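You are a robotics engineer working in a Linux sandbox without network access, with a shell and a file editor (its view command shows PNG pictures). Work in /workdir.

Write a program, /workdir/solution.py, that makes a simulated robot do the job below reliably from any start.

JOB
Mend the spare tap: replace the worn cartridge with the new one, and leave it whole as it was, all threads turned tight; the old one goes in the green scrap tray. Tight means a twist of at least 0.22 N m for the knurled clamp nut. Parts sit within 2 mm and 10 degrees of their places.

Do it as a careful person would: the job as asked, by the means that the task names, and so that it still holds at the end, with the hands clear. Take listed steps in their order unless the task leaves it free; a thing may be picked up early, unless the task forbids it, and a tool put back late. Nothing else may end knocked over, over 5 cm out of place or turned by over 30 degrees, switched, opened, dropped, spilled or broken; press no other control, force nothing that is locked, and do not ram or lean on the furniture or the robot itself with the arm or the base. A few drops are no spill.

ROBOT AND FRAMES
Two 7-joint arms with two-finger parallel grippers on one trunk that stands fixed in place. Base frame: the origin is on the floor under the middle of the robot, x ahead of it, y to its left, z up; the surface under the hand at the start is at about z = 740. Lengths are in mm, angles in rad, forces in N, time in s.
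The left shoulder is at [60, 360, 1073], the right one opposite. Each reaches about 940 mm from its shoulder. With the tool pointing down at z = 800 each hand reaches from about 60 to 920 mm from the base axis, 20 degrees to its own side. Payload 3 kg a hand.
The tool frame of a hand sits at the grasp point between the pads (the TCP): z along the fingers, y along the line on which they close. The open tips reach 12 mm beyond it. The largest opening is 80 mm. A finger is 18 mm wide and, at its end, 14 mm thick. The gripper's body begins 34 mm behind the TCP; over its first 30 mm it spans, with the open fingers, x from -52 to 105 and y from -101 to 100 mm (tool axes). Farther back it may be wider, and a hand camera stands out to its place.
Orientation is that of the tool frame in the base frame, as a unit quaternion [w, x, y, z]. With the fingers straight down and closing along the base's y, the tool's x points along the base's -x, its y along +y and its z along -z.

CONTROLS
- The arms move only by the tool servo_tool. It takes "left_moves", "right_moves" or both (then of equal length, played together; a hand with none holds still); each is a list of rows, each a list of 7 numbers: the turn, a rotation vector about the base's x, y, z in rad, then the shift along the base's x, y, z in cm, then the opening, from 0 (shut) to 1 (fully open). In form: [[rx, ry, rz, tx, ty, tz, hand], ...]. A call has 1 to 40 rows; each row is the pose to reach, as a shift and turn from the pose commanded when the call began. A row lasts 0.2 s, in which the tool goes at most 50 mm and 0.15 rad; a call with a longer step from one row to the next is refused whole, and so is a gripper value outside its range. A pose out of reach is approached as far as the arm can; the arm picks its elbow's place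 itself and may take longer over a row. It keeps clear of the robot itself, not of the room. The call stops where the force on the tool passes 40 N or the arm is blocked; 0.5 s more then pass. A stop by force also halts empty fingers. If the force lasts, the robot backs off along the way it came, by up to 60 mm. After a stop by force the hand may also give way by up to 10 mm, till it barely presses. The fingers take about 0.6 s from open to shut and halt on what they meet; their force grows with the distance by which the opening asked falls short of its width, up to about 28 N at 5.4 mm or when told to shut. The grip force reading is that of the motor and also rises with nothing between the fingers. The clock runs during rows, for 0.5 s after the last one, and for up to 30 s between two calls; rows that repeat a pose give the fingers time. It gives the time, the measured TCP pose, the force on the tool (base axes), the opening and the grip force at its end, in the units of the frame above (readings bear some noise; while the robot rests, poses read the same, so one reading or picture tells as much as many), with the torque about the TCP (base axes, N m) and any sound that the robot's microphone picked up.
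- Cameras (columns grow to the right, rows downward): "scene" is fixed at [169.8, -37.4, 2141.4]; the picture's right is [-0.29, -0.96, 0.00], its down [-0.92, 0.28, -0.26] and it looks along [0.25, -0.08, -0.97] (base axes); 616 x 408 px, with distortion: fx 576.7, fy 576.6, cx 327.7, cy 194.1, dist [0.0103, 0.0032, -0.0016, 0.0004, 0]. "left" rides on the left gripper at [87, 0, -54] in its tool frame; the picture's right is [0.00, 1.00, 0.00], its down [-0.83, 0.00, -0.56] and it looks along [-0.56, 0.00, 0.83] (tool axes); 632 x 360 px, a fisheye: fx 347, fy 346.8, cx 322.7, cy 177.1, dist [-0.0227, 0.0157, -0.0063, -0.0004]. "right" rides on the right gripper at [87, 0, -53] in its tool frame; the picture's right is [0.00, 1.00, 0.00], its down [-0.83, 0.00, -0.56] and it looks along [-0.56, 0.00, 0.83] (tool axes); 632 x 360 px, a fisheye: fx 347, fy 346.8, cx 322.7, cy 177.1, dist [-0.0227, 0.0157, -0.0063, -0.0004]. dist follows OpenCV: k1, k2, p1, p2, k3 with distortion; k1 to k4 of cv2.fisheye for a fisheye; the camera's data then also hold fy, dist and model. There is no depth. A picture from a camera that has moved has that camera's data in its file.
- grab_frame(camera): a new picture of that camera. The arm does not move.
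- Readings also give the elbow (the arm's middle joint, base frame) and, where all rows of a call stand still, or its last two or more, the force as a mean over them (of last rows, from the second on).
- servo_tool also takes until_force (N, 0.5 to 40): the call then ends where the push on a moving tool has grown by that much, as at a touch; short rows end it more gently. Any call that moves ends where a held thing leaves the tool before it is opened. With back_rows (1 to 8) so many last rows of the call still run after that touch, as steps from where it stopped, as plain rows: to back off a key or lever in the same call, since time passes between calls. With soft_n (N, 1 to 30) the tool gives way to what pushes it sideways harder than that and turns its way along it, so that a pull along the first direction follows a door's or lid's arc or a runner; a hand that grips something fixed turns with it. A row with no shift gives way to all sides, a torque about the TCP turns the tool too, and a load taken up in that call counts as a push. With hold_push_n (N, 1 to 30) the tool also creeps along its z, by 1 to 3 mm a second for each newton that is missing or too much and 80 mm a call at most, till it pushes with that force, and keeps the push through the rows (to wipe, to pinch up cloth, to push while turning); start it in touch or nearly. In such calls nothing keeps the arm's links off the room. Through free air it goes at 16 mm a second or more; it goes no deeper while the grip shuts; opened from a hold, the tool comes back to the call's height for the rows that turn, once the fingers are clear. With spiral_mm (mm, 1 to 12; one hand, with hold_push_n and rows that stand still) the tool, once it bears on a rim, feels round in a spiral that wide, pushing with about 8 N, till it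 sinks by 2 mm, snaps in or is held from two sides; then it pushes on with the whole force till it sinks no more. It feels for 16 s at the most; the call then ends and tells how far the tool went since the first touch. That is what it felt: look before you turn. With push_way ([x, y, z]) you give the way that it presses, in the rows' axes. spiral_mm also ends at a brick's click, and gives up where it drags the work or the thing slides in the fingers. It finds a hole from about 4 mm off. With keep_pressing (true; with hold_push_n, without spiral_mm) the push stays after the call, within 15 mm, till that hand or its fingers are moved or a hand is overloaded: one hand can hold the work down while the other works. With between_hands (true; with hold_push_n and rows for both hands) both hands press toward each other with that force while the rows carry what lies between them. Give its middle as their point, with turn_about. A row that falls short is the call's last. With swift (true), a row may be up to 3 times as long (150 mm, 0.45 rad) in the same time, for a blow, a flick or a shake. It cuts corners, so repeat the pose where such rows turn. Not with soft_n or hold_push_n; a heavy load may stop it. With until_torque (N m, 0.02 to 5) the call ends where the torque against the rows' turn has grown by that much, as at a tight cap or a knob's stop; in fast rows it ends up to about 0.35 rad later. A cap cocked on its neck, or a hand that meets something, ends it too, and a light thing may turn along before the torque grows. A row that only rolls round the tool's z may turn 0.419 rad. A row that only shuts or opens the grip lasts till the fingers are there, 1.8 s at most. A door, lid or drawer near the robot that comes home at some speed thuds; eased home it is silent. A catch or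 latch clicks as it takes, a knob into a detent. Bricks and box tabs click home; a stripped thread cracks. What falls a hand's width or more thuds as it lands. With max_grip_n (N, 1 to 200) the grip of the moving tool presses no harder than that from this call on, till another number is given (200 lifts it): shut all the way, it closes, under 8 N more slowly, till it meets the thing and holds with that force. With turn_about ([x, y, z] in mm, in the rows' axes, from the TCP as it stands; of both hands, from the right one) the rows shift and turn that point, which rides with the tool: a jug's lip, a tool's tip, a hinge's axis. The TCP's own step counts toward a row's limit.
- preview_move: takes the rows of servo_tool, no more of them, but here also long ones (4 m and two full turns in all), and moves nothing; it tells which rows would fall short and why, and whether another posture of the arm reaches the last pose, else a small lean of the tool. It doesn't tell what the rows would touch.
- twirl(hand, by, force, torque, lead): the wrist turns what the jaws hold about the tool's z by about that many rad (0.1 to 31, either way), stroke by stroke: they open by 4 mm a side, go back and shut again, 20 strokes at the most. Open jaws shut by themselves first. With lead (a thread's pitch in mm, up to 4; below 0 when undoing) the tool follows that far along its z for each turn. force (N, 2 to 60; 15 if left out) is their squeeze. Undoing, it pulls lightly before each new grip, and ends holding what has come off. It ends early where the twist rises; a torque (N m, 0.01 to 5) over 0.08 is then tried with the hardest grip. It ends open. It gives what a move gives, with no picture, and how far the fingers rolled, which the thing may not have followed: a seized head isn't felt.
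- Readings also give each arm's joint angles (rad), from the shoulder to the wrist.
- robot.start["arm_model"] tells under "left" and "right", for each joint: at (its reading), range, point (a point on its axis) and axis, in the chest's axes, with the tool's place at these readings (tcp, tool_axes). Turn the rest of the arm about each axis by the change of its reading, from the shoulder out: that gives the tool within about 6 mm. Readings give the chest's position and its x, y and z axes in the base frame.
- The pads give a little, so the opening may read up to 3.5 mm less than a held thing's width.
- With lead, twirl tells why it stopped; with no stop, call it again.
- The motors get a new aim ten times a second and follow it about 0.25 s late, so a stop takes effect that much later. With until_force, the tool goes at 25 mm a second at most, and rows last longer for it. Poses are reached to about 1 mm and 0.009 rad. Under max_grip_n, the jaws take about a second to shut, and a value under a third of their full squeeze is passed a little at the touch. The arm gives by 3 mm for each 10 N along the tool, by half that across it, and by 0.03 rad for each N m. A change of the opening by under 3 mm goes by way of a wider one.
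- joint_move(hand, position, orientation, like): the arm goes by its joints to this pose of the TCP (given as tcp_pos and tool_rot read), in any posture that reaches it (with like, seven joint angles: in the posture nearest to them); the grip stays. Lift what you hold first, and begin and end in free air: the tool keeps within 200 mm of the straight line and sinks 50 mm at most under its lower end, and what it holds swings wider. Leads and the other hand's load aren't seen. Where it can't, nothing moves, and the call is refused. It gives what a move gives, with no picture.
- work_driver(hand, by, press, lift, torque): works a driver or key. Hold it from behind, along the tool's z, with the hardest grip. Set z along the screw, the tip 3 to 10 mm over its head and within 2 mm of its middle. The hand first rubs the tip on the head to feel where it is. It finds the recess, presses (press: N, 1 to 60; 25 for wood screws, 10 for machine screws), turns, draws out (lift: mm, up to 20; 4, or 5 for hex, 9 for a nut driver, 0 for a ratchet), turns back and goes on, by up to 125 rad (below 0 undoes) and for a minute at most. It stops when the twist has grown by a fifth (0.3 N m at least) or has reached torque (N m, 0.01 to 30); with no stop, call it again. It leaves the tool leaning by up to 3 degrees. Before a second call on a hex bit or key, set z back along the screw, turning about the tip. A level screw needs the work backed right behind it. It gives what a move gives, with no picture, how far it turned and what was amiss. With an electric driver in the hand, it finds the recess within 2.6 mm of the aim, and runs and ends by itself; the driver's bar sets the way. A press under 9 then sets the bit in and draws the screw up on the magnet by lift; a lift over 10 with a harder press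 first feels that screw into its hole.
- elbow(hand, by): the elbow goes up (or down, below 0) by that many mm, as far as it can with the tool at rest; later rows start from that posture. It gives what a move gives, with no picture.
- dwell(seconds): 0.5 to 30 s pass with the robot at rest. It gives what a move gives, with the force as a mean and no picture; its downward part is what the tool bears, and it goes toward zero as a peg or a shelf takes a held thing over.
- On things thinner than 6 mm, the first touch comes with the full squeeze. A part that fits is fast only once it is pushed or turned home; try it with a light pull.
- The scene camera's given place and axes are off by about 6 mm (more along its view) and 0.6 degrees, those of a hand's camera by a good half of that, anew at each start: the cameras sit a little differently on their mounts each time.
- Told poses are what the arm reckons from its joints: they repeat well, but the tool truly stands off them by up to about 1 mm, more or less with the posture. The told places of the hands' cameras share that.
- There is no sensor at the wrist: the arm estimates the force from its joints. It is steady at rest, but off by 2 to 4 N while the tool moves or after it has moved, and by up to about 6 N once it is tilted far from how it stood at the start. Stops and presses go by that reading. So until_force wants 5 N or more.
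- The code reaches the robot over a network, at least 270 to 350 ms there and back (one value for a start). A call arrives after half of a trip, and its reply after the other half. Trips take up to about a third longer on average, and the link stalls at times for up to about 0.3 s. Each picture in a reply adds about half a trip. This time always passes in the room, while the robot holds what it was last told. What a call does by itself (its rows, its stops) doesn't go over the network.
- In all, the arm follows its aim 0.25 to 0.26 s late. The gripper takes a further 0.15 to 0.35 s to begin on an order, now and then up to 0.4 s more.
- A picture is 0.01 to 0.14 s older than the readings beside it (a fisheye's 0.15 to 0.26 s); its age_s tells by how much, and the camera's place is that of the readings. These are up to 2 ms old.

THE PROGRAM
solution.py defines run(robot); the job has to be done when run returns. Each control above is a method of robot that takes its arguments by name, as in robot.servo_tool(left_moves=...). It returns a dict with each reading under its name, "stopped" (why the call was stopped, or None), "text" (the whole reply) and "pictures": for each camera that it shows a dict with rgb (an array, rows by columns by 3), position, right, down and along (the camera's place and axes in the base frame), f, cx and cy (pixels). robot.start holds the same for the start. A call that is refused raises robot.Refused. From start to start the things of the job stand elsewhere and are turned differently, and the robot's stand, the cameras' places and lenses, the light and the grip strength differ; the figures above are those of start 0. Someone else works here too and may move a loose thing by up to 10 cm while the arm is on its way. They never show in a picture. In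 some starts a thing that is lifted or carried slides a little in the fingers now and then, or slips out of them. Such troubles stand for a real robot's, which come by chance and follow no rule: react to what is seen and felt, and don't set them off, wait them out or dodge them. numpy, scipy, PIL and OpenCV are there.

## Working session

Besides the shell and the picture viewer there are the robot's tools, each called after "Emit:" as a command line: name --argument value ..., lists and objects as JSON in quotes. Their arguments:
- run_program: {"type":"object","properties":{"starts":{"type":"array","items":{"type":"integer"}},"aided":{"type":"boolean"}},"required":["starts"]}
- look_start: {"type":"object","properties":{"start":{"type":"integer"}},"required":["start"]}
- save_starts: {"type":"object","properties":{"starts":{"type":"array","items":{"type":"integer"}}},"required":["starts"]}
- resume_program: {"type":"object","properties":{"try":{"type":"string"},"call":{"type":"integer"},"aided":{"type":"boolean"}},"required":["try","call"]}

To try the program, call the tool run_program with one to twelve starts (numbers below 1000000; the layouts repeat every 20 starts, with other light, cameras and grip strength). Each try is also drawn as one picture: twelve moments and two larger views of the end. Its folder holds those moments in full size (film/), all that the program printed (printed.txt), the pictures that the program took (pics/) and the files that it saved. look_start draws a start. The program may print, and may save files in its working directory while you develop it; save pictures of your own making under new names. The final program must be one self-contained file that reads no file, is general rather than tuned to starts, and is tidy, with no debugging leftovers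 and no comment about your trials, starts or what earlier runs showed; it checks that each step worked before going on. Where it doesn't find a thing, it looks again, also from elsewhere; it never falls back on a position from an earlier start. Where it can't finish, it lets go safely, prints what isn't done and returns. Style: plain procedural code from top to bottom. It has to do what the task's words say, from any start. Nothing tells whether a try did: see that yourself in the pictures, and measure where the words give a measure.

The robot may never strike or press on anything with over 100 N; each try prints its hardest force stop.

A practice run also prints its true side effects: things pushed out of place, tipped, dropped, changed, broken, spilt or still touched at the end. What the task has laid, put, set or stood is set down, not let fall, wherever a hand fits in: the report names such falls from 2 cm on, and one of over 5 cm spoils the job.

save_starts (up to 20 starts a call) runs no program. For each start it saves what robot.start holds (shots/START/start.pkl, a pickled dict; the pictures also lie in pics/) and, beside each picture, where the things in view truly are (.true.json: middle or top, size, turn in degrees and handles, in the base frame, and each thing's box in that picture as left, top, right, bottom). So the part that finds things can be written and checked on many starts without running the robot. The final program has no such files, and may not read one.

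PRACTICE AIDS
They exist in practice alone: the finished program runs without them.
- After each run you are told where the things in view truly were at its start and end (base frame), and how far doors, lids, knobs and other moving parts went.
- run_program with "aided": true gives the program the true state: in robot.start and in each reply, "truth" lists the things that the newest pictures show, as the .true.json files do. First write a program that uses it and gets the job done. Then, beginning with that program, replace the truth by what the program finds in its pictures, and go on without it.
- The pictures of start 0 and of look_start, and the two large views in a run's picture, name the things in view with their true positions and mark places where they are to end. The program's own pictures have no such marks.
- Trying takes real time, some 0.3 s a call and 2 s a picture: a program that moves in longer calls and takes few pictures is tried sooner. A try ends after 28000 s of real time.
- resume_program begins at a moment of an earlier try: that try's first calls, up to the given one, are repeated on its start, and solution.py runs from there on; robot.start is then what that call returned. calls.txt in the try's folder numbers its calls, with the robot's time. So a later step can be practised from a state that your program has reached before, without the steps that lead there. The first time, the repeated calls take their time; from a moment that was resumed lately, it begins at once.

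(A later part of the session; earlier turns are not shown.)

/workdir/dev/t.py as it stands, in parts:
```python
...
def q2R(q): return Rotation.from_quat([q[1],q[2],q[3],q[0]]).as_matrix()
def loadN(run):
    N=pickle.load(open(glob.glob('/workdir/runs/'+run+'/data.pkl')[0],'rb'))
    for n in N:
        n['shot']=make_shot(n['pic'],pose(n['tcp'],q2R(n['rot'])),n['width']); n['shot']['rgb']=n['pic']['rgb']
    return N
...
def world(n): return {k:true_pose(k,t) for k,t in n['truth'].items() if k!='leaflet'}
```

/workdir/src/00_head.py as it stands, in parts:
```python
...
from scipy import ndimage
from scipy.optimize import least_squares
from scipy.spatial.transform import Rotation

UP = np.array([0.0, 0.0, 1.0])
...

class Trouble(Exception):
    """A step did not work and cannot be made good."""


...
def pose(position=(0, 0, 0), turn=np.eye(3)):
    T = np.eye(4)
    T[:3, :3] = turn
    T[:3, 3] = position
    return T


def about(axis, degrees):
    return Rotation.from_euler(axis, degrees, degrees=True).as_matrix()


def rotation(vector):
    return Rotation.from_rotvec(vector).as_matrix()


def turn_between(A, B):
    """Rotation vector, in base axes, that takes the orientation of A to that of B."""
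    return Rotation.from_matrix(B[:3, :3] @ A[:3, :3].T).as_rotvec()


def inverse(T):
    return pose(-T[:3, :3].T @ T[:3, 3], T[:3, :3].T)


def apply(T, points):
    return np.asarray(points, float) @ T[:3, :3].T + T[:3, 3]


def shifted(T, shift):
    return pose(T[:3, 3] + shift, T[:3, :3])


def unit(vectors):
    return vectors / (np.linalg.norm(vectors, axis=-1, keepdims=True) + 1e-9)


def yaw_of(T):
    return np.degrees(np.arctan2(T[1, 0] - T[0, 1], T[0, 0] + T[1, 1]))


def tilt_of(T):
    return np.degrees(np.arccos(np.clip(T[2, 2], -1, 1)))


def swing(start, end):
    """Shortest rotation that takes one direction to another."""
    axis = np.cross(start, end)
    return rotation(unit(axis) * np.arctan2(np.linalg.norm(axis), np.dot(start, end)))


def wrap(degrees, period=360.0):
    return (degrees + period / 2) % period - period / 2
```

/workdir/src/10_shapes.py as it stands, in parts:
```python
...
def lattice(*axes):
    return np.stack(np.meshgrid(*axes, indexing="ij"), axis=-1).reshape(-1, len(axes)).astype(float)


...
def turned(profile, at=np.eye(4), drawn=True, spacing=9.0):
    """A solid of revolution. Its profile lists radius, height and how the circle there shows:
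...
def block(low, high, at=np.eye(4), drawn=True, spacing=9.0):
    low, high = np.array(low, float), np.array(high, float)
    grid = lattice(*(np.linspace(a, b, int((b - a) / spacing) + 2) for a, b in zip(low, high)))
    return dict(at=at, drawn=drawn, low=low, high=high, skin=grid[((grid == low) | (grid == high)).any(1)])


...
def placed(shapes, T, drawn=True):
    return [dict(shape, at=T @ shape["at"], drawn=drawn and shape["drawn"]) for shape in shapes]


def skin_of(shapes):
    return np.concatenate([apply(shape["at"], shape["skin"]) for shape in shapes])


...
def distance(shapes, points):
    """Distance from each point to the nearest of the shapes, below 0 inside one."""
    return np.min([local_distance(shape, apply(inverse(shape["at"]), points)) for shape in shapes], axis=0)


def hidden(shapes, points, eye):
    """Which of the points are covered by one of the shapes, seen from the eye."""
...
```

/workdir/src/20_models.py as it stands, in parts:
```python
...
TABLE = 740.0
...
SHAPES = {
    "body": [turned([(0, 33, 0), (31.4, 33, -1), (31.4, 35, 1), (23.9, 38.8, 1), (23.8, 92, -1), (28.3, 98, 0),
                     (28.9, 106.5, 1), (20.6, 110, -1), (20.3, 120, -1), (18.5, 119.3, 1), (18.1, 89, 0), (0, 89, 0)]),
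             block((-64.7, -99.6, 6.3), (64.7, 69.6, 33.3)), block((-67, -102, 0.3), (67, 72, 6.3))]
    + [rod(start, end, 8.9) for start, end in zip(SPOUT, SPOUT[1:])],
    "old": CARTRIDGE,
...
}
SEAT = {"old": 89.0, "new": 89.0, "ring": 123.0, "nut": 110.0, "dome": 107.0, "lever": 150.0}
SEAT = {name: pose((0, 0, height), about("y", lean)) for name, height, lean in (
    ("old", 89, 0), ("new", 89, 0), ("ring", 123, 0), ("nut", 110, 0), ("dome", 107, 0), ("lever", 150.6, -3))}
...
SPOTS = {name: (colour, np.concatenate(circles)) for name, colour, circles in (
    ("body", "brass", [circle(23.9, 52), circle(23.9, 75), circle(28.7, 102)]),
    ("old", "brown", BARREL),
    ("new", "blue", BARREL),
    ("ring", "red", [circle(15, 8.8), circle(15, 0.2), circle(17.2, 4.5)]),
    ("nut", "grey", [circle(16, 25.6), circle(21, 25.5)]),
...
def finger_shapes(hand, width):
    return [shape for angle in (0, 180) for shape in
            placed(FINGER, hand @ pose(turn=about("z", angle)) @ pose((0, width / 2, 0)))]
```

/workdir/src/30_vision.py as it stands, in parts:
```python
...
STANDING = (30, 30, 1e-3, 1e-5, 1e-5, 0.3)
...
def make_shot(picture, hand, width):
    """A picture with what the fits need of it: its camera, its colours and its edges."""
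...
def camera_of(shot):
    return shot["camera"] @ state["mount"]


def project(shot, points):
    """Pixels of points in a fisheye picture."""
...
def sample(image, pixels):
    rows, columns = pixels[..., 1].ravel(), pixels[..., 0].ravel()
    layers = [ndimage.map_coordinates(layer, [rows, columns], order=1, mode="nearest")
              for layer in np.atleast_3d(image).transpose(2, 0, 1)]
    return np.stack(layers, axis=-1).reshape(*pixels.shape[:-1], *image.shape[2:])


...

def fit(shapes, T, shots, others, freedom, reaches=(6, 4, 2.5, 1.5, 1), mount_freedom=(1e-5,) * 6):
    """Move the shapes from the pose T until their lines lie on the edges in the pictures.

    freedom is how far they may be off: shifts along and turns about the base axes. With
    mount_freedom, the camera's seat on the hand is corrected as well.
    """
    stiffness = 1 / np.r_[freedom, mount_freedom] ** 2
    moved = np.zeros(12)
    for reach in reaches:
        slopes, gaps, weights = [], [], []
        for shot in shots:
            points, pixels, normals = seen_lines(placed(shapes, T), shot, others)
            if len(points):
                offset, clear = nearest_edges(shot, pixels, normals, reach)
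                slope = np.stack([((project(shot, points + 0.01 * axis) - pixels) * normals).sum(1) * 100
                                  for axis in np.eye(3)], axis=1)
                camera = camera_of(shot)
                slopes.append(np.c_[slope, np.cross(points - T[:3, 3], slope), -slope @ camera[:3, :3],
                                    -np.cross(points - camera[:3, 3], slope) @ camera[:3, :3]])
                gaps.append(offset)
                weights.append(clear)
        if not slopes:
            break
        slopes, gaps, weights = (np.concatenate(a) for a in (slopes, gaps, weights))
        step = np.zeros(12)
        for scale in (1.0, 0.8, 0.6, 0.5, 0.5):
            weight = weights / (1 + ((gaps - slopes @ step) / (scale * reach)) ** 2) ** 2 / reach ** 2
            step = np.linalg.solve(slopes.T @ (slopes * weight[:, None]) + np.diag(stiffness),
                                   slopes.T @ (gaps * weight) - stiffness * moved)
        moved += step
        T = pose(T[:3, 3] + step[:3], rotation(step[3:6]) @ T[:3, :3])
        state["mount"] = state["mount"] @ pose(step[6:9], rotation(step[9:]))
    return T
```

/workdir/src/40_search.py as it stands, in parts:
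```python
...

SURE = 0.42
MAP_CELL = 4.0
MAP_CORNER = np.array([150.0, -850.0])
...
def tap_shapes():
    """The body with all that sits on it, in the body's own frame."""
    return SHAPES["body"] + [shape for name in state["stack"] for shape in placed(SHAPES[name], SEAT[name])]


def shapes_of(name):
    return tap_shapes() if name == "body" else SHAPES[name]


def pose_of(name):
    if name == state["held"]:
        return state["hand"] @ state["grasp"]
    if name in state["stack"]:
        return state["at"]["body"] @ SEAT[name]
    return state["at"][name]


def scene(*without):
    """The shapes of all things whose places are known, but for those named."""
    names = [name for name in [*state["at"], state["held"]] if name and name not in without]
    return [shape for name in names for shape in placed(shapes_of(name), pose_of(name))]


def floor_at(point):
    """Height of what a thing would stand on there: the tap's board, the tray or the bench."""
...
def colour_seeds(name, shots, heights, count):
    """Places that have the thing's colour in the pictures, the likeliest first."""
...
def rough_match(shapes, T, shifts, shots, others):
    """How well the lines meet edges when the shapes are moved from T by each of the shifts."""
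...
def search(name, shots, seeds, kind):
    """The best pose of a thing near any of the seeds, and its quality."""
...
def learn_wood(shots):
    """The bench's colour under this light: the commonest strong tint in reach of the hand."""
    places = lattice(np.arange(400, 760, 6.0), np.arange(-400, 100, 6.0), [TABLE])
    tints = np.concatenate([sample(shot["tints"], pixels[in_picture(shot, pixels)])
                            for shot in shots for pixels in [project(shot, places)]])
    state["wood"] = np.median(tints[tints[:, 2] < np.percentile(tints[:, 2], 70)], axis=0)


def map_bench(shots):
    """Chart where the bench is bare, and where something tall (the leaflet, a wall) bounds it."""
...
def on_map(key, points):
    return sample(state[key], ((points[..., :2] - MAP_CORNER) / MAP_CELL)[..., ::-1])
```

```bash
cd /workdir; python3 - <<'E'
import re
p='src/00_head.py'; s=open(p).read()
s=s.replace("from scipy.optimize import least_squares\n","")
s=s.replace('''class Trouble(Exception):
    """A step did not work and cannot be made good."""
''','''class Setback(Exception):
    """A step did not work, but another try may."""


class Trouble(Exception):
    """A step did not work and cannot be made good."""
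''')
s=s.replace('''def swing(start, end):''','''def apart(A, B):
    """How far two poses differ, in mm, with a degree counted as 0.4 mm."""
    return np.linalg.norm(A[:3, 3] - B[:3, 3]) + 0.4 * np.degrees(np.linalg.norm(turn_between(A, B)))


def swing(start, end):''')
open(p,'w').write(s)

p='src/20_models.py'; s=open(p).read()
s=s.replace('''SEAT = {"old": 89.0, "new": 89.0, "ring": 123.0, "nut": 110.0, "dome": 107.0, "lever": 150.0}
''','''SKINS = {name: skin_of(shapes) for name, shapes in SHAPES.items()}

# Where each part sits in the tap. A cartridge's groove runs along its y, like the rib that it sits on.
''')
open(p,'w').write(s)

p='src/30_vision.py'; s=open(p).read()
s=s.replace('''def fit(shapes, T, shots, others, freedom, reaches=(6, 4, 2.5, 1.5, 1), mount_freedom=(1e-5,) * 6):''','''def fit(shapes, T, shots, others, freedom, reaches=(6, 4, 2.5, 1.5, 1), axes=np.eye(3), mount_freedom=(1e-5,) * 6):''')
s=s.replace("shifts along and turns about the base axes. With","shifts along and turns about the axes. With")
s=s.replace('''np.c_[slope, np.cross(points - T[:3, 3], slope), -slope @ camera[:3, :3],
                                    -np.cross''','''np.c_[slope @ axes, np.cross(points - T[:3, 3], slope) @ axes, -slope @ camera[:3, :3],
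                                    -np.cross''')
s=s.replace("T = pose(T[:3, 3] + step[:3], rotation(step[3:6]) @ T[:3, :3])","T = pose(T[:3, 3] + axes @ step[:3], rotation(axes @ step[3:6]) @ T[:3, :3])")
open(p,'w').write(s)

p='src/40_search.py'; s=open(p).read()
s=s.replace("SURE = 0.42\n","")
open(p,'w').write(s)
E
cat > src/50_arm.py <<'E'
# ---------------------------------------------------------------- the arm

DOWN = np.diag([-1.0, 1.0, -1.0])


def hand_pose(position, yaw=0.0, pitch=0.0):
    """Fingers down. At yaw 0 the camera is on the robot's side; pitch tips the fingers away from it."""
    return pose(position, about("z", yaw) @ about("y", -pitch) @ DOWN)


def hand_yaw(hand):
    return wrap(yaw_of(hand[:3, :3] @ DOWN) - 45) + 45


def hand_lean(hand):
    return 180 - tilt_of(hand)


def raised(hand, height):
    return shifted(hand, height * UP)


def backed(hand, length):
    return hand @ pose((0, 0, -length))


def between(start, end, step):
    """Hand poses along a straight way, turning only through the wrist's free range."""
    yaws = [hand_yaw(start), hand_yaw(end)]
    leans = [Rotation.from_matrix(swing(-UP, hand[:3, 2])).as_rotvec() for hand in (start, end)]
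    shift = end[:3, 3] - start[:3, 3]
    turn = np.radians(abs(yaws[1] - yaws[0])) + np.linalg.norm(leans[1] - leans[0])
    count = max(1, int(np.ceil(max(np.linalg.norm(shift) / step, turn / 0.14))))
    return [pose(start[:3, 3] + share * shift, rotation(leans[0] + share * (leans[1] - leans[0]))
                 @ about("z", yaws[0] + share * (yaws[1] - yaws[0])) @ DOWN)
            for share in np.arange(1, count + 1) / count]


def forget(name):
    """Note that a thing is no longer where it was thought to be."""
    state["last_seen"][name] = apply(pose_of(name), SPOTS[name][1].mean(0))
    state["at"].pop(name, None)
    if name in state["stack"]:
        state["stack"].remove(name)
    if name == state["held"]:
        state["held"] = None


def take_in(reply):
    """Keep the readings of a reply, and tell why the call was stopped, if it was."""
    w, x, y, z = reply["right_tool_rot"]
    state["hand"] = pose(reply["right_tcp_pos"], Rotation.from_quat([x, y, z, w]).as_matrix())
    state["width"] = reply["right_grip_width"]
    stopped = reply.get("stopped") or ""
    if state["held"] and (state["width"] < 3 or "left the tool" in stopped):
        forget(state["held"])
        raise Setback("it slipped out of the fingers")
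    return stopped


def row(turn=(0, 0, 0), shift=(0, 0, 0)):
    return [*map(float, turn), *(float(mm) / 10 for mm in shift), state["opening"]]


def row_to(hand):
    return row(turn_between(state["hand"], hand), hand[:3, 3] - state["hand"][:3, 3])


def servo(rows, **options):
    return take_in(state["robot"].servo_tool(right_moves=rows, **options))


def move(target, step=40.0, **options):
    """Go straight to a hand pose, by at most step mm a row."""
    for _ in range(8):
        way = between(state["hand"], target, step)
        rows = [row_to(hand) for hand in way[:21]]
        stopped = servo(rows + rows[-1:], **options)
        if stopped or len(way) <= 21:
            return stopped
    return "the arm does not get there"


def roll_to(yaw, rise=0.0):
    """Turn the upright hand on the spot."""
    turn = np.radians(yaw - hand_yaw(state["hand"]))
    count = int(abs(turn) / 0.4) + 1
    rows = [row(share * turn * -state["hand"][:3, 2], share * rise * UP) for share in np.arange(1, count + 1) / count]
    return servo(rows + rows[-1:])


def in_reach(hand):
    way = between(state["hand"], raised(hand, 120), 80)[::-3][::-1] + [hand]
    return "every row is in reach" in state["robot"].preview_move(right_moves=[row_to(step) for step in way])["text"]


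def set_fingers(width):
    state["opening"] = float(np.clip(width / 80, 0, 1))
    return servo([row()] * 2)


def take_shot():
    picture = state["robot"].grab_frame(camera="right")["pictures"]["right"]
    return make_shot(picture, state["hand"], state["width"])


def park_left_arm():
    shift = np.array([400, 430, 1200]) - state["robot"].start["left_tcp_pos"]
    count = int(np.linalg.norm(shift) / 40) + 1
    rows = [[0, 0, 0, *map(float, shift * (i + 1) / count / 10), 1] for i in range(count)]
    take_in(state["robot"].servo_tool(left_moves=rows))


E
cat > src/60_plan.py <<'E'
# ---------------------------------------------------------------- planning

ROOM = 10.0
SPARE_OPENING = 14.0
RANK = 1000.0
GRIPPER = skin_of([block((-24, -104, -64), (24, 104, -32)), block((-54, -23, -84), (-24, 23, -35)),
                   block((24, -28, -88), (108, 28, -35)), block((-40, -108, -108), (40, 108, -64), spacing=15),
                   turned([(0, -270, 0), (70, -270, 0), (58, -108, 0), (0, -108, 0)], spacing=20)])

# Where a part may be gripped: on which of its shapes, how far along it, how wide it is there, and how
# far the TCP stays back. The first grip is the one by which it is taken off and put on.
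CARTRIDGE_GRIPS = [(1, 68, 10, 0), (0, 41, 24.2, 0), (0, 41, 24.2, 6), (0, 20, 34.2, 6)]
GRIPS = {"old": CARTRIDGE_GRIPS, "new": CARTRIDGE_GRIPS,
         "ring": [(0, 6, 34.2, 8), (0, 4.5, 34.2, 2)],
         "nut": [(0, 20, 49.2, 7), (0, 13, 49.2, 0), (0, 13, 49.2, 6), (0, 6, 49.2, 4)],
         "dome": [(0, 24, 57.4, 5.5), (0, 20, 57.4, 0), (0, 14, 57.4, 5), (0, 7, 57.4, 0)],
         "lever": [(0, 9.4, 25.6, 4), (0, 9.4, 25.6, 9), (1, 38, 13.6, 4), (1, 38, 13.6, 8)]}

# How far from upright a part may be set down, to settle on its base by itself.
SLACK = {"old": 20, "new": 20, "ring": 60, "nut": 30, "dome": 25, "lever": 45}


def hand_points(hand, width):
    return np.r_[apply(hand, GRIPPER), skin_of(finger_shapes(hand, width))]


def load_points(hand):
    return apply(hand @ state["grasp"], SKINS[state["held"]]) if state["held"] else np.zeros((0, 3))


def gaps(points, obstacles):
    """How near the points come to each obstacle, to strange things on the bench, and to the leaflet or a wall."""
    height = points[:, 2] - TABLE
    clutter = np.hypot(np.maximum(on_map("to_clutter", points), 0), np.maximum(height - 45, 0))
    tall = 0.3 * (on_map("to_tall", points - np.outer(height, (0.25, 0, 0))) + 8)
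    low = points[height < 260]
    return np.array([clutter.min(), tall.min(), *(distance([shape], low).min(initial=ROOM) for shape in obstacles)])


def crowding(hands, width, obstacles):
    """0 where the hand has room at all these poses, more the nearer it comes to things, infinite where it hits."""
    least = np.inf
    for hand in hands:
        points = hand_points(hand, width)
        least = np.minimum(least, gaps(points, obstacles))
        if least.min() < 0 or points[:, 2].min() < TABLE:
            return np.inf
    return np.maximum(ROOM - least, 0).sum()


def cheapest(options, more_cost):
    """The option that costs least, once more_cost is added to its own; None if none can be done."""
    best, least = None, np.inf
    for option in sorted(options, key=lambda option: option["cost"]):
        if option["cost"] >= least:
            break
        total = option["cost"] + more_cost(option)
        if total < least and (hand_lean(option["hand"]) < 10 or in_reach(option["hand"])):
            best, least = option, total
    return best


def posture_cost(hand):
    yaw = hand_yaw(hand)
    return abs(yaw - 35) / 15 + hand_lean(hand) / 8 if -75 <= yaw <= 165 and hand_lean(hand) < 56 else np.inf


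def way_down(hand):
    return [raised(hand, height) for height in (0, 25, 50, 90, 130)]


def travel(target, lowest=0.0):
    """Go to a hand pose over the top of things: up, across at the lowest level that is clear, and down."""
    start, obstacles = state["hand"], scene(state["held"])

    def all_points(hand):
        return np.r_[hand_points(hand, state["width"]), load_points(hand)]

    def route_cost(route):
        way = [hand for leg in zip(route, route[1:]) for hand in between(*leg, 20)]
        short = ROOM - np.min([gaps(all_points(hand), obstacles) for hand in way], axis=0)
        return np.sum(np.maximum(short, 0) ** 2)

    route = [start, target]
    if apart(pose((*start[:2, 3], target[2, 3]), start[:3, :3]), target) > 8:
        hanging = max(hand[2, 3] - all_points(hand)[:, 2].min() for hand in (start, target))
        base = max(start[2, 3], target[2, 3], TABLE + 90 + hanging, lowest)
        turning_place = state["turning_place"]
        least = np.inf
        for level, detour in lattice(base + np.array([0, 20, 45, 75, 110, 150]), [0, 1]):
            if (level - base) / 15 + 3 * detour < least:
                stops = [(start[:2, 3], start), *[(turning_place, start), (turning_place, target)] * int(detour),
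                         (target[:2, 3], target)]
                across = [pose((*place, level), hand[:3, :3]) for place, hand in stops]
                cost = route_cost(across) + (level - base) / 15 + 3 * detour
                if cost < least:
                    least, route = cost, [start, *across, target]
    for before, hand in zip(route, route[1:]):
        if apart(before, hand) > 0.5 and move(hand, 30.0 if state["held"] else 45.0):
            raise Setback("the arm was stopped on its way")


def seat_hands(name, grasp):
    """The hand poses that would hold a part so gripped at its seat."""
    yaws = {"lever": [0], "old": [0, 180], "new": [0, 180]}.get(name, range(0, 360, 15))
    hands = [state["at"]["body"] @ pose(SEAT[name][:3, 3], about("z", yaw)) @ inverse(grasp) for yaw in yaws]
    return [hand for hand in hands if hand_lean(hand) < 12 and -60 < hand_yaw(hand) < 150]


def rests(name, grasp, width):
    """Ways to set a part so gripped down at the origin: the hand, and the pose that the part settles in.
    Standing it up ranks before laying it on its side, and that before leaving it upside down."""
    hand = hand_pose((0, 0, 0))
    axis = (hand @ grasp)[:3, 2]
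    options = []
    for rank, goal, slack in ((1, UP, SLACK[name]), (2, unit(axis * [1, 1, 0] + [1e-4, 0, 0]), 10), (3, -UP, 10)):
        angle = np.degrees(np.arccos(np.clip(axis @ goal, -1, 1)))
        for short in np.arange(0, min(slack, angle) + 1, 5):
            if angle - short < 56:
                tipped = pose(turn=rotation(unit(np.cross(axis, goal)) * np.radians(angle - short))) @ hand
                touch = -apply(tipped @ grasp, SKINS[name])[:, 2].min()
                fall = max(0.0, 0.5 - hand_points(tipped, width + 8)[:, 2].min() - touch)
                settled = pose(turn=swing(axis, goal)) @ hand @ grasp
                settled = raised(settled, -apply(settled, SKINS[name])[:, 2].min())
                if fall < 10:
                    options.append(dict(cost=rank * RANK + short + 3 * fall + hand_lean(tipped) / 8, rank=rank,
                                        hand=raised(tipped, touch + fall), fall=fall, settled=settled))
    return sorted(options, key=lambda option: option["cost"])


def grasps(name, T):
    """Ways to grip a part that lies at T. Those by which it can be put on rank first, then the
    others by how well it can be set down from them."""
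    options = []
    for number, (index, along, width, back) in enumerate(GRIPS[name]):
        shape = SHAPES[name][index]
        frame = T @ shape["at"]
        axis, spot = frame[:3, 2], apply(frame, (0, 0, along))
        square = "field" not in shape
        first = frame[:3, 1] if square or abs(axis[2]) > 0.95 else unit(np.cross(axis, UP))
        for angle in np.radians(np.arange(0, 360, 90 if square else 15)):
            across = rotation(axis * angle) @ first
            down = unit(across * across[2] - UP)
            pitched = [rotation(across * np.radians(pitch)) @ down for pitch in (0, 20, -20, 32, -32, 44, -44, 54, -54)]
            for way in [-axis] + ([] if name in state["stack"] else pitched):
                hand = pose(spot - back * way, np.array([np.cross(across, way), across, way]).T)
                if abs(across[2]) < 0.65 and posture_cost(hand) < np.inf:
                    grasp = inverse(hand) @ T
                    fitting = number == 0 and way @ axis < -0.999 and bool(seat_hands(name, grasp))
                    twist = abs(wrap(yaw_of(DOWN @ grasp[:3, :3]))) if name == "lever" else 0
                    if fitting and twist < 20:
                        options.append(dict(cost=posture_cost(hand) + twist, rank=0, hand=hand, width=width))
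                    elif name not in state["stack"] and hand_points(hand, width)[:, 2].min() > TABLE:
                        options += [dict(rest, cost=rest["cost"] + posture_cost(hand), hand=hand, width=width)
                                    for rest in rests(name, grasp, width)[:1]]
    return options


def plan_grasp(name, T, worst_rank=3):
    obstacles = scene(name, "body") + placed(SHAPES[name], T) + placed(tap_shapes(), state["at"]["body"])

    def more_cost(option):
        hover = backed(option["hand"], 45)
        hands = way_down(option["hand"]) + [backed(option["hand"], 22)] + way_down(hover)
        return crowding(hands, min(80.0, option["width"] + SPARE_OPENING), obstacles)

    return cheapest([option for option in grasps(name, T) if option["rank"] <= worst_rank], more_cost)


def free_spots(name):
    """Places on the bench to lay a part aside, with their costs: near the tap, but far from edges and other things."""
    span = np.arange(-300, 301, 20)
    spots = state["at"]["body"][:3, 3] + lattice(span, span, [0])
    size = np.hypot(*SKINS[name][:, :2].T).max() if name != "lever" else 45
    taken = skin_of(scene(name))[::3, :2]
    to_things = np.minimum([np.linalg.norm(taken - spot[:2], axis=1).min() for spot in spots], on_map("to_clutter", spots))
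    to_edge = on_map("to_edge", spots)
    costs = (np.linalg.norm(spots - state["at"]["body"][:3, 3], axis=1) / 12 + np.maximum(130 - to_edge, 0) / 3
             + np.maximum(size + 45 - to_things, 0))
    return [(cost, spot) for cost, spot, things, edge in zip(costs, spots, to_things, to_edge)
            if things > size + 15 and edge > size + 25]


def plan_rest(name, spots):
    """Where and how to set the held part down, so that it is easier to grip the next time."""
    obstacles, width = scene(name), state["width"]
    middle = SKINS[name].mean(0)
    for rest in rests(name, state["grasp"], width):
        centred = pose(-apply(rest["settled"], middle) * [1, 1, 0])
        options = [dict(cost=cost + posture_cost(turned_there @ rest["hand"]), fall=rest["fall"],
                        hand=turned_there @ rest["hand"], settled=turned_there @ rest["settled"])
                   for cost, spot in spots for yaw in range(-70, 170, 15)
                   for turned_there in [pose(spot, about("z", yaw)) @ centred]]
        tried = []

        def more_cost(option):
            cost = crowding(way_down(option["hand"]), width + 8, obstacles)
            if cost < np.inf and len(tried) < 60:
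                tried.append(plan_grasp(name, option["settled"], rest["rank"] - 1))
                return cost + (0 if tried[-1] else RANK)
            return cost + RANK

        best = cheapest(options, more_cost)
        if best:
            return best
    return None


E
cat > src/70_job.py <<'E'
# ---------------------------------------------------------------- looking

SURE = 0.33
STEM_TOP = TABLE + 167.6
OVER_ALL = 990.0


def view_of(spot, yaw, length):
    """The hand pose from which the camera looks at a spot from that far."""
    hand = hand_pose((0, 0, 0), yaw)
    return shifted(hand, spot - apply(hand, np.array([87, 0, -53]) + length * np.array([-0.56, 0, 0.83])))


def survey_bench():
    """Find the tap, calibrate the camera on it, and chart the bench with the tray and the new cartridge."""
    shots = []
    for place in ((450, -270, 1120), (480, 0, 1120), (400, -200, 1150), (520, -250, 1100)):
        move(hand_pose(place, 0, -15))
        shots.append(take_shot())
        if len(shots) > 1:
            learn_wood(shots)
            score, tap = max((search("body", [shot], colour_seeds("body", [shot], [100], 3), "standing")
                              for shot in shots), key=lambda found: found[0])
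            if score > 0.3:
                break
    else:
        raise Trouble("the tap was not found")
    count = len(shots)
    for yaw, height in ((-50, 260), (20, 215), (100, 250), (165, 215)):
        move(hand_pose(tap[:3, 3] + height * UP, yaw))
        shots.append(take_shot())
    for used in (count, count + 1, count + 4):
        tap = fit(tap_shapes(), tap, shots[:used], [], STANDING, (10, 8, 6, 4, 3, 2, 1.5, 1),
                  mount_freedom=(4, 4, 6, 0.006, 0.006, 0.006))
    if quality("body", tap, shots) < SURE:
        raise Trouble("the tap was not made out from close by")
    state["at"]["body"] = tap
    state["turning_place"] = tap[:2, 3] + (-50, 60)
    for name, height in (("tray", 4), ("new", 28)):
        score, T = search(name, shots[:count], colour_seeds(name, shots[:count], [height], 4), "standing")
        if score > 0.3:
            state["at"][name] = T
    map_bench(shots)
    for name in ("tray", "new"):
        locate(name)


def examine(name, spot):
    """Look at a spot from two sides, and keep the thing's pose if it is there."""
    obstacles, shots, yaws = scene(state["held"]), [], []
    extra = 120 if name in ("body", "tray") else 40 if state["held"] else 0
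    views = [dict(cost=posture_cost(hand) + length / 15, hand=hand) for yaw in range(-60, 166, 15)
             for length in (200, 240, 290, 350) for hand in [view_of(spot, yaw, length + extra)]]
    around = spot + lattice([-12, 12], [-12, 12], [0, 12])

    def more_cost(view):
        hand = view["hand"]
        if any(abs(hand_yaw(hand) - yaw) < 70 for yaw in yaws) or load_points(hand)[:, 2].min(initial=np.inf) < TABLE + 90:
            return np.inf
        covered = hidden(obstacles, around, apply(hand, (87, 0, -53))).mean()
        return 3 * crowding(way_down(hand), state["width"], obstacles) + 40 * covered

    for _ in range(2):
        view = cheapest(views, more_cost)
        if view:
            travel(view["hand"], OVER_ALL if not shots or near_tap(spot, 200) else 0)
            yaws.append(hand_yaw(view["hand"]))
            shots.append(take_shot())
    if not shots:
        return False
    seeds = [spot] + [seed for seed in colour_seeds(name, shots, [spot[2] - TABLE], 3) if np.linalg.norm(seed - spot) < 70]
    score, T = search(name, shots, seeds, "standing" if name in ("body", "tray") else "resting")
    if score < 0.55 and name not in ("body", "tray"):
        leaning_score, leaning = search(name, shots, seeds[:2], "leaning")
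        if leaning_score > score + 0.04:
            score, T = leaning_score, leaning
    if score < SURE + 0.05:
        return False
    state["at"][name] = T @ pose((0, 0, 9), about("x", 180)) if name == "ring" and T[2, 2] < 0 else T
    return True


def near_tap(point, reach):
    return "body" in state["at"] and np.linalg.norm(point[:2] - state["at"]["body"][:2, 3]) < reach


def locate(name):
    """Make sure that a thing's place is known: search the bench for it from one view after another."""
    if name in state["at"] or name in state["stack"] or name == state["held"]:
        return
    set_fingers(0 if state["held"] else 80) if state["hand"][2, 3] > OVER_ALL else None
    raise Trouble(f"the {name} was not found")


def confirm(name, shot):
    """Correct a thing's place by a picture from close by, and tell whether it shows there."""
    before = state["at"][name]
    fits = [fit(shapes_of(name), before @ pose(turn=about("z", yaw)), [shot], scene(name), STANDING)
            for yaw in ((0, 30, -30) if name in ("old", "new") else (0,))]
    score, T = max(((quality(name, T, [shot]), T) for T in fits), key=lambda found: found[0])
    if score < SURE:
        forget(name)
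        locate(name)
        return False
    if name != "body" or apart(before, T) > 1.5:
        state["at"][name] = T
    return apart(before, T) < 6


def check_grasp(shot):
    """See how the held part sits in the fingers, and tell whether that is as was thought."""
    name, hand = state["held"], state["hand"]
    shapes, others, before = SHAPES[name], scene(name), pose_of(name)
    span = np.arange(-10, 10.1, 1.0)
    shifts = lattice(span, [0], span) @ hand[:3, :3].T
    starts = [before]
    for pitch in (0, 12, -12, 25, -25):
        T = hand @ pose(turn=about("y", pitch)) @ state["grasp"]
        starts.append(shifted(T, shifts[rough_match(shapes, T, shifts, [shot], []).argmax()]))
    freedom = (5, 1e-3, 5, 1e-5, 0.2, 0.2 if name == "lever" else 1e-5)
    fits = [fit(shapes, T, [shot], [], freedom, (3, 2, 1.5, 1), hand[:3, :3]) for T in starts]
    score, T = max(((quality(name, T, [shot]) - 0.004 * apart(before, T), T) for T in fits), key=lambda found: found[0])
    if score < SURE or apart(before, T) < 2 or score < quality(name, before, [shot]) + 0.05:
        return True
    state["grasp"] = inverse(hand) @ T
    return False


def check_groove(shot):
    """The dark stripes on the new cartridge mark its groove. Turn the grasp so that the groove runs along y."""
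    angles = np.radians(np.arange(-36, 37, 1.5))
    facing = 0 if abs(state["grasp"][0, 0]) > 0.7 else 90
    toward_camera = apply(inverse(pose_of("new")), camera_of(shot)[:3, 3])
    angles += np.radians(90) * np.round(np.arctan2(toward_camera[1], toward_camera[0]) / np.radians(90))
    spots = np.array([[(17.2 * np.cos(a), 17.2 * np.sin(a), z) for a in angles] for z in range(17, 31, 2)])
    tints = sample(shot["tints"], project(shot, apply(pose_of("new"), spots))).mean(0)
    blue = tints[:, 0] + tints[:, 2]
    striped = np.median(blue) - blue[14:-14].min() > 0.3
    if striped == (facing == 0):
        state["grasp"] = state["grasp"] @ pose(turn=about("z", 90))


# ---------------------------------------------------------------- handling parts

THREAD = 4.5
STROKE = (-55.0, 145.0)
ENTRY = {"old": 120.0, "new": 120.0, "ring": 137.0, "nut": 120.0, "dome": 136.0, "lever": 167.6}


def touch(target, step=10.0, force=7.0):
    """Go to a hand pose, but stop at a touch; tell by how much the hand stayed short of it."""
    move(target, step, until_force=force)
    return np.linalg.norm(target[:3, 3] - state["hand"][:3, 3])


def let_go(spare=SPARE_OPENING):
    """Open the fingers and draw them back."""
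    state["held"] = None
    set_fingers(state["width"] + spare)
    move(backed(state["hand"], 50), 15.0)


def lift_clear():
    """Lift the held part gently until it is free of the tap or the bench; tell whether it came."""
    lowest = load_points(state["hand"])[:, 2].min()
    on_tap = near_tap(pose_of(state["held"])[:3, 3], 45)
    top = TABLE + 135 if state["held"] in ("old", "new") else STEM_TOP
    return touch(raised(state["hand"], max(top + 15 - lowest, 15) if on_tap else 35), 5.0, 12.0) < 5


def pick(name):
    """Take a part, off the tap or from wherever it lies."""
    locate(name)
    seated = name in state["stack"]
    for _ in range(5):
        before = pose_of(name)
        plan = plan_grasp(name, before)
        if not plan:
            raise Trouble("there is no room to grip it")
        opening = min(80.0, plan["width"] + SPARE_OPENING)
        travel(backed(plan["hand"], 45))
        set_fingers(opening)
        if confirm("body" if seated else name, take_shot()):
            break
    else:
        raise Setback("it does not stay in one place")
    T = pose_of(name)
    hand = T @ inverse(before) @ plan["hand"]
    if seated and name == "nut":
        roll_to(STROKE[0])
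        hand = hand_pose(hand[:3, 3], STROKE[0])
    blocked = touch(hand) > 4
    if not blocked:
        set_fingers(0)
    if blocked or not -4.5 < state["width"] - plan["width"] < 2:
        set_fingers(opening)
        move(backed(hand, 45), 15.0)
        forget("body" if seated else name)
        raise Setback("the fingers did not get hold of it")
    grasp = inverse(hand) @ T
    grasp[[0, 2], 3] += (inverse(state["hand"]) @ hand)[[0, 2], 3]
    if seated and name == "nut":
        unscrew(opening)
    forget(name)
    state.update(held=name, grasp=grasp, fitting=plan["rank"] == 0)
    if not lift_clear():
        forget(name)
        let_go()
        raise Setback("it sticks")
    shot = take_shot()
    check_grasp(shot)
    if name == "new" and state["fitting"]:
        check_groove(shot)


def unscrew(opening):
    """Turn the gripped nut stroke by stroke until a light pull lifts it off its thread."""
    rise = 1.5 * (STROKE[1] - STROKE[0]) / 360
    bottom = state["hand"][:3, 3]
    for stroke in range(1, 15):
        roll_to(STROKE[1], rise)
        top = bottom + min(stroke * rise, THREAD) * UP
        if stroke * rise > THREAD and touch(hand_pose(top + 7 * UP, STROKE[1]), 2.0) < 1.5:
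            return
        set_fingers(opening)
        roll_to(STROKE[0])
        move(hand_pose(top, STROKE[0]))
        set_fingers(0)
    let_go()
    raise Trouble("it does not come off its thread")


def set_down(name, spots):
    """Set the held part down on one of the spots."""
    plan = plan_rest(name, spots)
    if not plan:
        raise Trouble("there is no room to set it down")
    travel(raised(plan["hand"], 35))
    shot = take_shot()
    if not check_grasp(shot):
        raise Setback("it slid in the fingers")
    if floor_at(plan["settled"][:3, 3]) > TABLE and not confirm("tray", shot):
        raise Setback("the tray was moved")
    if touch(raised(plan["hand"], 8), force=6.0) < 2:
        touch(raised(plan["hand"], 0 if plan["fall"] else -6), 2.0, 5.0)
    if state["hand"][2, 3] - plan["hand"][2, 3] > 18:
        move(raised(state["hand"], 60), 15.0)
        raise Setback("something is in the way")
    state["at"][name] = plan["settled"]
    let_go(SPARE_OPENING if hand_lean(state["hand"]) < 10 else 8)
    confirm(name, take_shot())


def put_on(name):
    """Slide the held part onto its seat, let go, and see that it sits there."""
    proud = THREAD if name == "nut" else 0.0
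    top = 135 if name == "new" else STEM_TOP - TABLE
    obstacles = scene(name)
    seats = [dict(cost=posture_cost(hand), hand=hand) for hand in seat_hands(name, state["grasp"])]
    seat = cheapest(seats, lambda option: min(crowding([option["hand"]], 80, obstacles[:1]), RANK))["hand"]
    travel(raised(seat, top + 15 - SEAT[name][2, 3]))
    shot = take_shot()
    before = state["at"]["body"]
    if not check_grasp(shot):
        raise Setback("it slid in the fingers")
    if not confirm("body", shot):
        raise Setback("the tap was moved")
    seat = raised(state["at"]["body"] @ inverse(before) @ seat, proud)
    move(raised(seat, top + 8 - SEAT[name][2, 3] - proud), 10.0)
    if touch(raised(seat, ENTRY[name] + 4 - SEAT[name][2, 3] - proud), force=6.0) < 2:
        touch(raised(seat, -5), 2.0, 6.0)
    for _ in range(3):
        height = state["hand"][2, 3] - seat[2, 3]
        if height > 1.5:
            servo([row()] * 5, hold_push_n=8, spiral_mm=4, push_way=[0, 0, -1])
        if state["hand"][2, 3] - seat[2, 3] > height - 1:
            break
    height = state["hand"][2, 3] - seat[2, 3]
    if height > 2.5:
        lift_clear()
        state["fitting"] = False
        raise Setback(f"it stays {height:.0f} mm short of its seat")
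    let_go()
    check_seat(name, proud)


def check_seat(name, proud):
    """See that a part that was let go sits on the tap, at most so far above its seat."""
    shot = take_shot()
    seat = state["at"]["body"] @ SEAT[name]
    T = fit(SHAPES[name], raised(seat, proud), [shot], scene(name), (1e-3, 1e-3, 5, 1e-5, 1e-5, 1e-5))
    state["at"].pop(name, None)
    if name not in state["stack"]:
        state["stack"].append(name)
    state["stack"].remove(name)
    score = quality(name, T, [shot])
    state["stack"].append(name)
    if score < SURE or not -2 < T[2, 3] - seat[2, 3] < proud + 1.8:
        forget(name)
        raise Setback("it does not sit right")


def tighten(name):
    """Run the nut down its thread and turn it tight."""
    drop = 1.5 * (STROKE[1] - STROKE[0]) / 360
    index, along, width, back = GRIPS[name][0]
    seat = apply(pose_of(name), (0, 0, along + back))
    roll_to(STROKE[1])
    for stroke in range(5):
        if touch(hand_pose(seat + (THREAD - stroke * drop) * UP, STROKE[1])) > 3:
            raise Setback("the fingers do not get round it")
        set_fingers(0)
        roll_to(STROKE[0], -drop - 0.8)
        set_fingers(width + SPARE_OPENING)
        roll_to(STROKE[1])
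    move(hand_pose(seat, STROKE[1]))
    for _ in range(4):
        stopped = take_in(state["robot"].twirl(hand="right", by=3.0, force=20, torque=0.33, lead=1.5))
        if stopped:
            break
    state["opening"] = state["width"] / 80
    move(raised(state["hand"], 50), 15.0)
    check_seat(name, 0.0)
    return "rose to the torque" in stopped


# ---------------------------------------------------------------- the job

def stands_on_bench(name):
    T = state["at"][name]
    return tilt_of(T) < 8 and T[2, 3] < TABLE + 8


def lies_in_tray(name):
    middle = apply(inverse(state["at"]["tray"]) @ state["at"][name], SPOTS[name][1].mean(0))
    return np.abs(middle[:2]).max() < 48 and middle[2] < 38


def take_off(name):
    locate("body")
    locate(name)
    if name in state["at"] and stands_on_bench(name):
        return True
    if state["held"] != name:
        pick(name)
    set_down(name, free_spots(name))
    return False


def scrap(name):
    for needed in ("body", name, "tray"):
        locate(needed)
    if name in state["at"] and lies_in_tray(name):
        return True
    if state["held"] != name:
        pick(name)
    set_down(name, [(0.0, state["at"]["tray"][:3, 3] + 4 * UP)] if state["fitting"] else free_spots(name))
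    return False


def put_back(name):
    locate("body")
    if name in state["stack"]:
        return True
    if state["held"] != name:
        pick(name)
    if state["fitting"] and seat_hands(name, state["grasp"]):
        put_on(name)
    else:
        set_down(name, free_spots(name))
    return False


def persist(step, name):
    """Work at a step until it tells that it is done."""
    for _ in range(14):
        try:
            if step(name):
                return
        except Setback as setback:
            print(f"{name}: {setback}")
    raise Trouble("it did not work in many tries")


STEPS = [(take_off, "lever"), (take_off, "dome"), (take_off, "nut"), (take_off, "ring"), (scrap, "old"),
         (put_back, "new"), (put_back, "ring"), (put_back, "nut"), (tighten, "nut"), (put_back, "dome"),
         (put_back, "lever")]


def run(robot):
    state.update(robot=robot, mount=np.eye(4), at={}, last_seen={}, held=None, opening=1.0,
                 stack=["old", "ring", "nut", "dome", "lever"])
    take_in(robot.start)
    park_left_arm()
    survey_bench()
    for step, name in STEPS:
        persist(step, name)
    move(raised(state["hand"], 120))
E
cat > dev/hook.py <<'E'

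# ================= dev hooks
import pickle,time,traceback
LOG=[]
def log(*a): LOG.append(' '.join(str(x) for x in a))
np.set_printoptions(precision=1,suppress=True,linewidth=200)
NAMES=dict(lever='spare tap lever',dome='brass dome',nut='knurled clamp nut',ring='thrust ring',old='worn cartridge',new='new cartridge',tray='green scrap tray',body='spare tap body',leaflet='tap leaflet')
KN={};N=[];TAG=[''];CALLS=[0]
HALF=dict(old=39,new=39,ring=4.5,nut=13,dome=21.5,lever=12,tray=14,leaflet=0)
def true_pose(k,t):
    c=np.array(t['centre'],float)
    if k=='body':
        R=about('z',t['yaw']+90); return pose([*(c-R@[0,-38,0])[:2],740],R)
    if k=='lever':
        R=about('z',t['yaw']+90)@about('y',-t['tilt']); return pose(c-R@[-33.5,0,12],R)
    R=about('z',t['yaw'])@about('y',t['tilt']); return pose(c-R@[0,0,HALF[k]],R)
def upd(r):
    for t in r.get('truth',[]):
        for k,n in NAMES.items():
            if t['name']==n and 'centre' in t: KN[k]=t
def TP(k): return true_pose(k,KN[k])
def st(k): t=KN.get(k); return 'TRUE %s(c=%s yaw %d tilt %d)'%(k,t['centre'],t['yaw'],t['tilt']) if t else ''
def cen(k,T): return apply(T,{'body':(0,-38,68),'lever':(-33.5,0,12)}.get(k,(0,0,HALF.get(k,0))))
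def desc(T): return '%s yaw %.1f tilt %.1f'%(T[:3,3],yaw_of(T),tilt_of(T))
def cdesc(k,T): return 'c=%s yaw %.1f tilt %.1f'%(cen(k,T),yaw_of(T),tilt_of(T)) if T is not None else 'None'
_take_in=take_in
def take_in(r):
    upd(r); state['reply']=r; s=r.get('stopped')
    try: return _take_in(r)
    finally:
        H=state['hand']
        log('     t=%.0f %s y%.0f t%.0f F%s Tz%.2f w%.1f q7=%.2f el=%d %s'%(r['clock'],H[:3,3],hand_yaw(H),180-tilt_of(H),r['right_force'],r['right_torque'][2],r['right_grip_width'],r['right_joint angles'][6],r['right_elbow'][1],'STOP '+s.replace('the force on the tool changed by as much as was asked','TOUCH').replace(' (right hand)','').split('; the comm')[0][:110] if s else ''),r.get('sound') or '')
def take_shot():
    r=state['robot'].grab_frame(camera='right'); upd(r); L=state['reply']
    N.append(dict(tag=TAG[0],held=state.get('held'),truth=dict(KN),tcp=L['right_tcp_pos'],rot=L['right_tool_rot'],width=L['right_grip_width'],pic=r['pictures']['right'],
      state=pickle.loads(pickle.dumps({k:v for k,v in state.items() if k not in('robot','reply','to_clutter','to_edge','to_tall')}))))
    if 'to_tall' in state: MAPS.update({k:state[k] for k in('to_clutter','to_edge','to_tall')})
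    log('     shot',len(N)-1)
    return make_shot(r['pictures']['right'],state['hand'],state['width'])
MAPS={}
QS=[]
_quality=quality
def quality(name,T,shots):
    q=_quality(name,T,shots); QS.append((q,name,T)); return q
def traced(fn):
    def f(*a,**k):
        name=next((x for x in a if isinstance(x,str)),state.get('held') or '')
        if fn.__name__ in('pick','set_down','put_on','tighten','unscrew','locate_far'): TAG[0]=fn.__name__+' '+name; log('#',TAG[0])
        n=len(QS); t=time.process_time()
        try: r=fn(*a,**k)
        except (Setback,Trouble) as e: log('  !!',fn.__name__,name,e); raise
        dt=time.process_time()-t
        if fn.__name__ in('confirm','check_grasp','check_seat','examine','search') and QS[n:]:
            mine=[x for x in QS[n:] if x[1]==name][:7 if fn.__name__ in('check_grasp',) else 3 if fn.__name__=='confirm' else None]
            q,_,T=max(mine,key=lambda x:x[0])
            log('  ',fn.__name__,name,a[-1] if fn.__name__=='search' else r,'q=%.2f'%q,cdesc(name,T),'| grasp '+desc(inverse(state['hand'])@T)+' was '+desc(state['grasp']) if fn.__name__=='check_grasp' else '',st(name),'%.1fs'%dt if dt>1 else '')
        if fn.__name__ in('plan_grasp','plan_rest') and (fn.__name__=='plan_rest' or len(a)<3):
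            log('  ',fn.__name__,name,r and 'cost %.1f hand %s y%.0f lean %.0f fall %.1f'%(r['cost'],r['hand'][:3,3],hand_yaw(r['hand']),hand_lean(r['hand']),r.get('fall',0)),'%.1fs'%dt)
        return r
    return f
for _n in ('pick','set_down','put_on','tighten','unscrew','confirm','check_grasp','check_seat','examine','search','plan_grasp','plan_rest','locate','check_groove'): globals()[_n]=traced(globals()[_n])
def dump(): pickle.dump(N,open('data.pkl','wb')); pickle.dump(MAPS,open('maps.pkl','wb')); open('log.txt','w').write('\n'.join(LOG)+'\n')
_run=run
def run(robot):
    try: _run(robot)
    except Exception: log(traceback.format_exc()); print(traceback.format_exc()[-400:])
    finally: dump()
E
cat > dev/t7.py <<'E'
exec(open('/workdir/dev/t.py').read())
# offline: in-hand fits, confirms and plans on the recorded aided runs
for r in ['010_start1','010_start2','010_start3','010_start16']:
    N=loadN(r); W=world(N[5]); sh=[n['shot'] for n in N[:6]]
    state.update(mount=np.eye(4),at={},stack=['old','ring','nut','dome','lever'],held=None,last_seen={})
    learn_wood(sh[:2]); T=W['body']
    for k in (2,3,6): T=fit(tap_shapes(),T,sh[:k],[],STANDING,(10,8,6,4,3,2,1.5,1),mount_freedom=(4,4,6,.006,.006,.006))
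    state['at']={'body':T}; print(r)
    for i,n in enumerate(N):
        k=n['held']
        if k and 'take' in n['tag'] or k=='nut' and 'put' in n['tag']:
            H=pose(n['tcp'],q2R(n['rot'])); P=true_pose(k,n['truth'][k])
            if k in('new','old'): P=pose(P[:3,3],about('z',hand_yaw(H)))
            state.update(hand=H,held=k,grasp=inverse(H)@P,stack=[])
            g0=state['grasp'].copy(); g0[1,3]=0; state['grasp']=g0.copy()
            if n['width']<3: continue
            freedom = (5, 1e-3, 5, 1e-5, 0.2, 0.2 if k == "lever" else 1e-5)
            F=fit(SHAPES[k],H@g0,[n['shot']],[],freedom,(3,2,1.5,1),H[:3,:3]); G=inverse(H)@F
            t=time.time(); ok=check_grasp(n['shot'])
            out='%d %s q0 %.2f q %.2f true %s fit %s turn %s apart %.1f ok %s %.1fs'%(i,k,quality(k,H@g0,[n['shot']]),quality(k,F,[n['shot']]),g0[:3,3],G[:3,3],np.degrees(turn_between(g0,G)),apart(g0,G),ok,time.time()-t)
            if k=='new':
                a=state['grasp'].copy(); check_groove(n['shot']); out+=' groove turned %s true yaw %d hand %d'%(apart(a,state['grasp'])>5,n['truth'][k]['yaw'],hand_yaw(H))
            print('  ',out)
E
python3 dev/t7.py
```

```text
010_start1
   8 lever q0 0.26 q 0.52 true [-1.48  0.   11.93] fit [-0.82  0.   12.21] turn [-0.   -0.43  0.19] apart 0.9 ok True 0.3s
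   12 dome q0 0.39 q 0.58 true [-0.46  0.   28.4 ] fit [ 0.23 -0.   27.66] turn [ 0.   -1.03  0.  ] apart 1.4 ok True 0.2s
   15 nut q0 0.37 q 0.53 true [ 0.15  0.   34.9 ] fit [ 1.73  0.   34.42] turn [-0.   1.3 -0. ] apart 2.2 ok True 0.2s
   19 ring q0 0.14 q 0.62 true [-0.3  0.  13.7] fit [ 0.06  0.   14.75] turn [ 0.   -1.44  0.  ] apart 1.7 ok True 0.4s
   23 old q0 0.34 q 0.47 true [-0.5  0.  67.6] fit [-0.18 -0.   67.97] turn [-0.   -0.78  0.  ] apart 0.8 ok True 0.3s
   24 old q0 0.26 q 0.41 true [-0.6  0.  68.1] fit [-0.1   0.   67.96] turn [ 0.   -1.02  0.  ] apart 0.9 ok True 0.3s
   28 new q0 0.53 q 0.66 true [ 0.12  0.   68.2 ] fit [ 0.42 -0.   68.63] turn [-0.  0. -0.] apart 0.5 ok True 0.3s groove turned True true yaw 8 hand 8
   34 ring q0 0.26 q 0.65 true [-0.56  0.   14.  ] fit [-0.41 -0.   14.84] turn [ 0.   -1.53  0.  ] apart 1.5 ok True 0.3s
   40 nut q0 0.39 q 0.62 true [-0.66  0.   27.6 ] fit [ 0.54  0.   27.62] turn [ 0.    1.15 -0.  ] apart 1.7 ok True 0.3s
010_start2
   8 lever q0 0.46 q 0.61 true [-0.71  0.   11.93] fit [-1.03  0.   11.91] turn [-0.   -0.34  0.23] apart 0.5 ok True 0.3s
   12 dome q0 0.34 q 0.48 true [-0.35  0.   27.1 ] fit [ 0.34  0.   27.69] turn [ 0.   1.6 -0. ] apart 1.6 ok True 0.3s
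   15 nut q0 0.26 q 0.39 true [-0.34  0.   26.8 ] fit [ 1.71  0.   26.16] turn [ 0.    0.79 -0.  ] apart 2.5 ok False 0.3s
   19 ring q0 0.40 q 0.51 true [ 0.07  0.   14.4 ] fit [-2.02  0.   16.11] turn [-0.  -1.6 -0. ] apart 3.3 ok False 0.2s
   23 old q0 0.35 q 0.42 true [-0.34  0.   67.8 ] fit [-0.41 -0.   68.4 ] turn [-0.   -0.38 -0.  ] apart 0.8 ok True 0.3s
   24 old q0 0.34 q 0.43 true [-0.14  0.   67.6 ] fit [-0.46 -0.   68.5 ] turn [-0.   -0.39 -0.  ] apart 1.1 ok True 0.3s
   28 new q0 0.55 q 0.57 true [ 0.75  0.   68.1 ] fit [ 1.01  0.   68.07] turn [ 0.    0.01 -0.  ] apart 0.3 ok True 0.3s groove turned True true yaw -35 hand -35
   34 ring q0 0.44 q 0.60 true [-0.27  0.   13.8 ] fit [-1.22 -0.   14.84] turn [ 0.   -1.23  0.  ] apart 1.9 ok True 0.2s
   40 nut q0 0.25 q 0.59 true [-0.2  0.  24.6] fit [-0.32 -0.   25.68] turn [-0.   -0.22 -0.  ] apart 1.2 ok True 0.2s
   46 dome q0 0.51 q 0.54 true [ 0.6  0.  27.8] fit [ 0.41 -0.   27.66] turn [-0.   -0.54 -0.  ] apart 0.5 ok True 0.2s
   52 lever q0 0.35 q 0.64 true [ 0.67  0.   14.4 ] fit [-0.01  0.   14.68] turn [-0.   -0.55 -0.48] apart 1.0 ok True 0.2s
010_start3
   8 lever q0 0.31 q 0.55 true [-0.68  0.   11.23] fit [-0.5  -0.   12.11] turn [-0.   -0.02 -0.09] apart 0.9 ok True 0.3s
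010_start16
   8 lever q0 0.24 q 0.64 true [-0.9   0.   11.13] fit [-0.3  -0.   11.84] turn [ 0.   -0.21  0.02] apart 1.0 ok True 0.3s
   12 dome q0 0.31 q 0.54 true [-0.2  0.  27.9] fit [ 0.46 -0.   27.37] turn [-0.   -0.98 -0.  ] apart 1.2 ok True 0.3s
   15 nut q0 0.31 q 0.52 true [-0.32  0.   25.3 ] fit [ 0.08  0.   25.58] turn [ 0.   -0.71  0.  ] apart 0.8 ok True 0.3s
```

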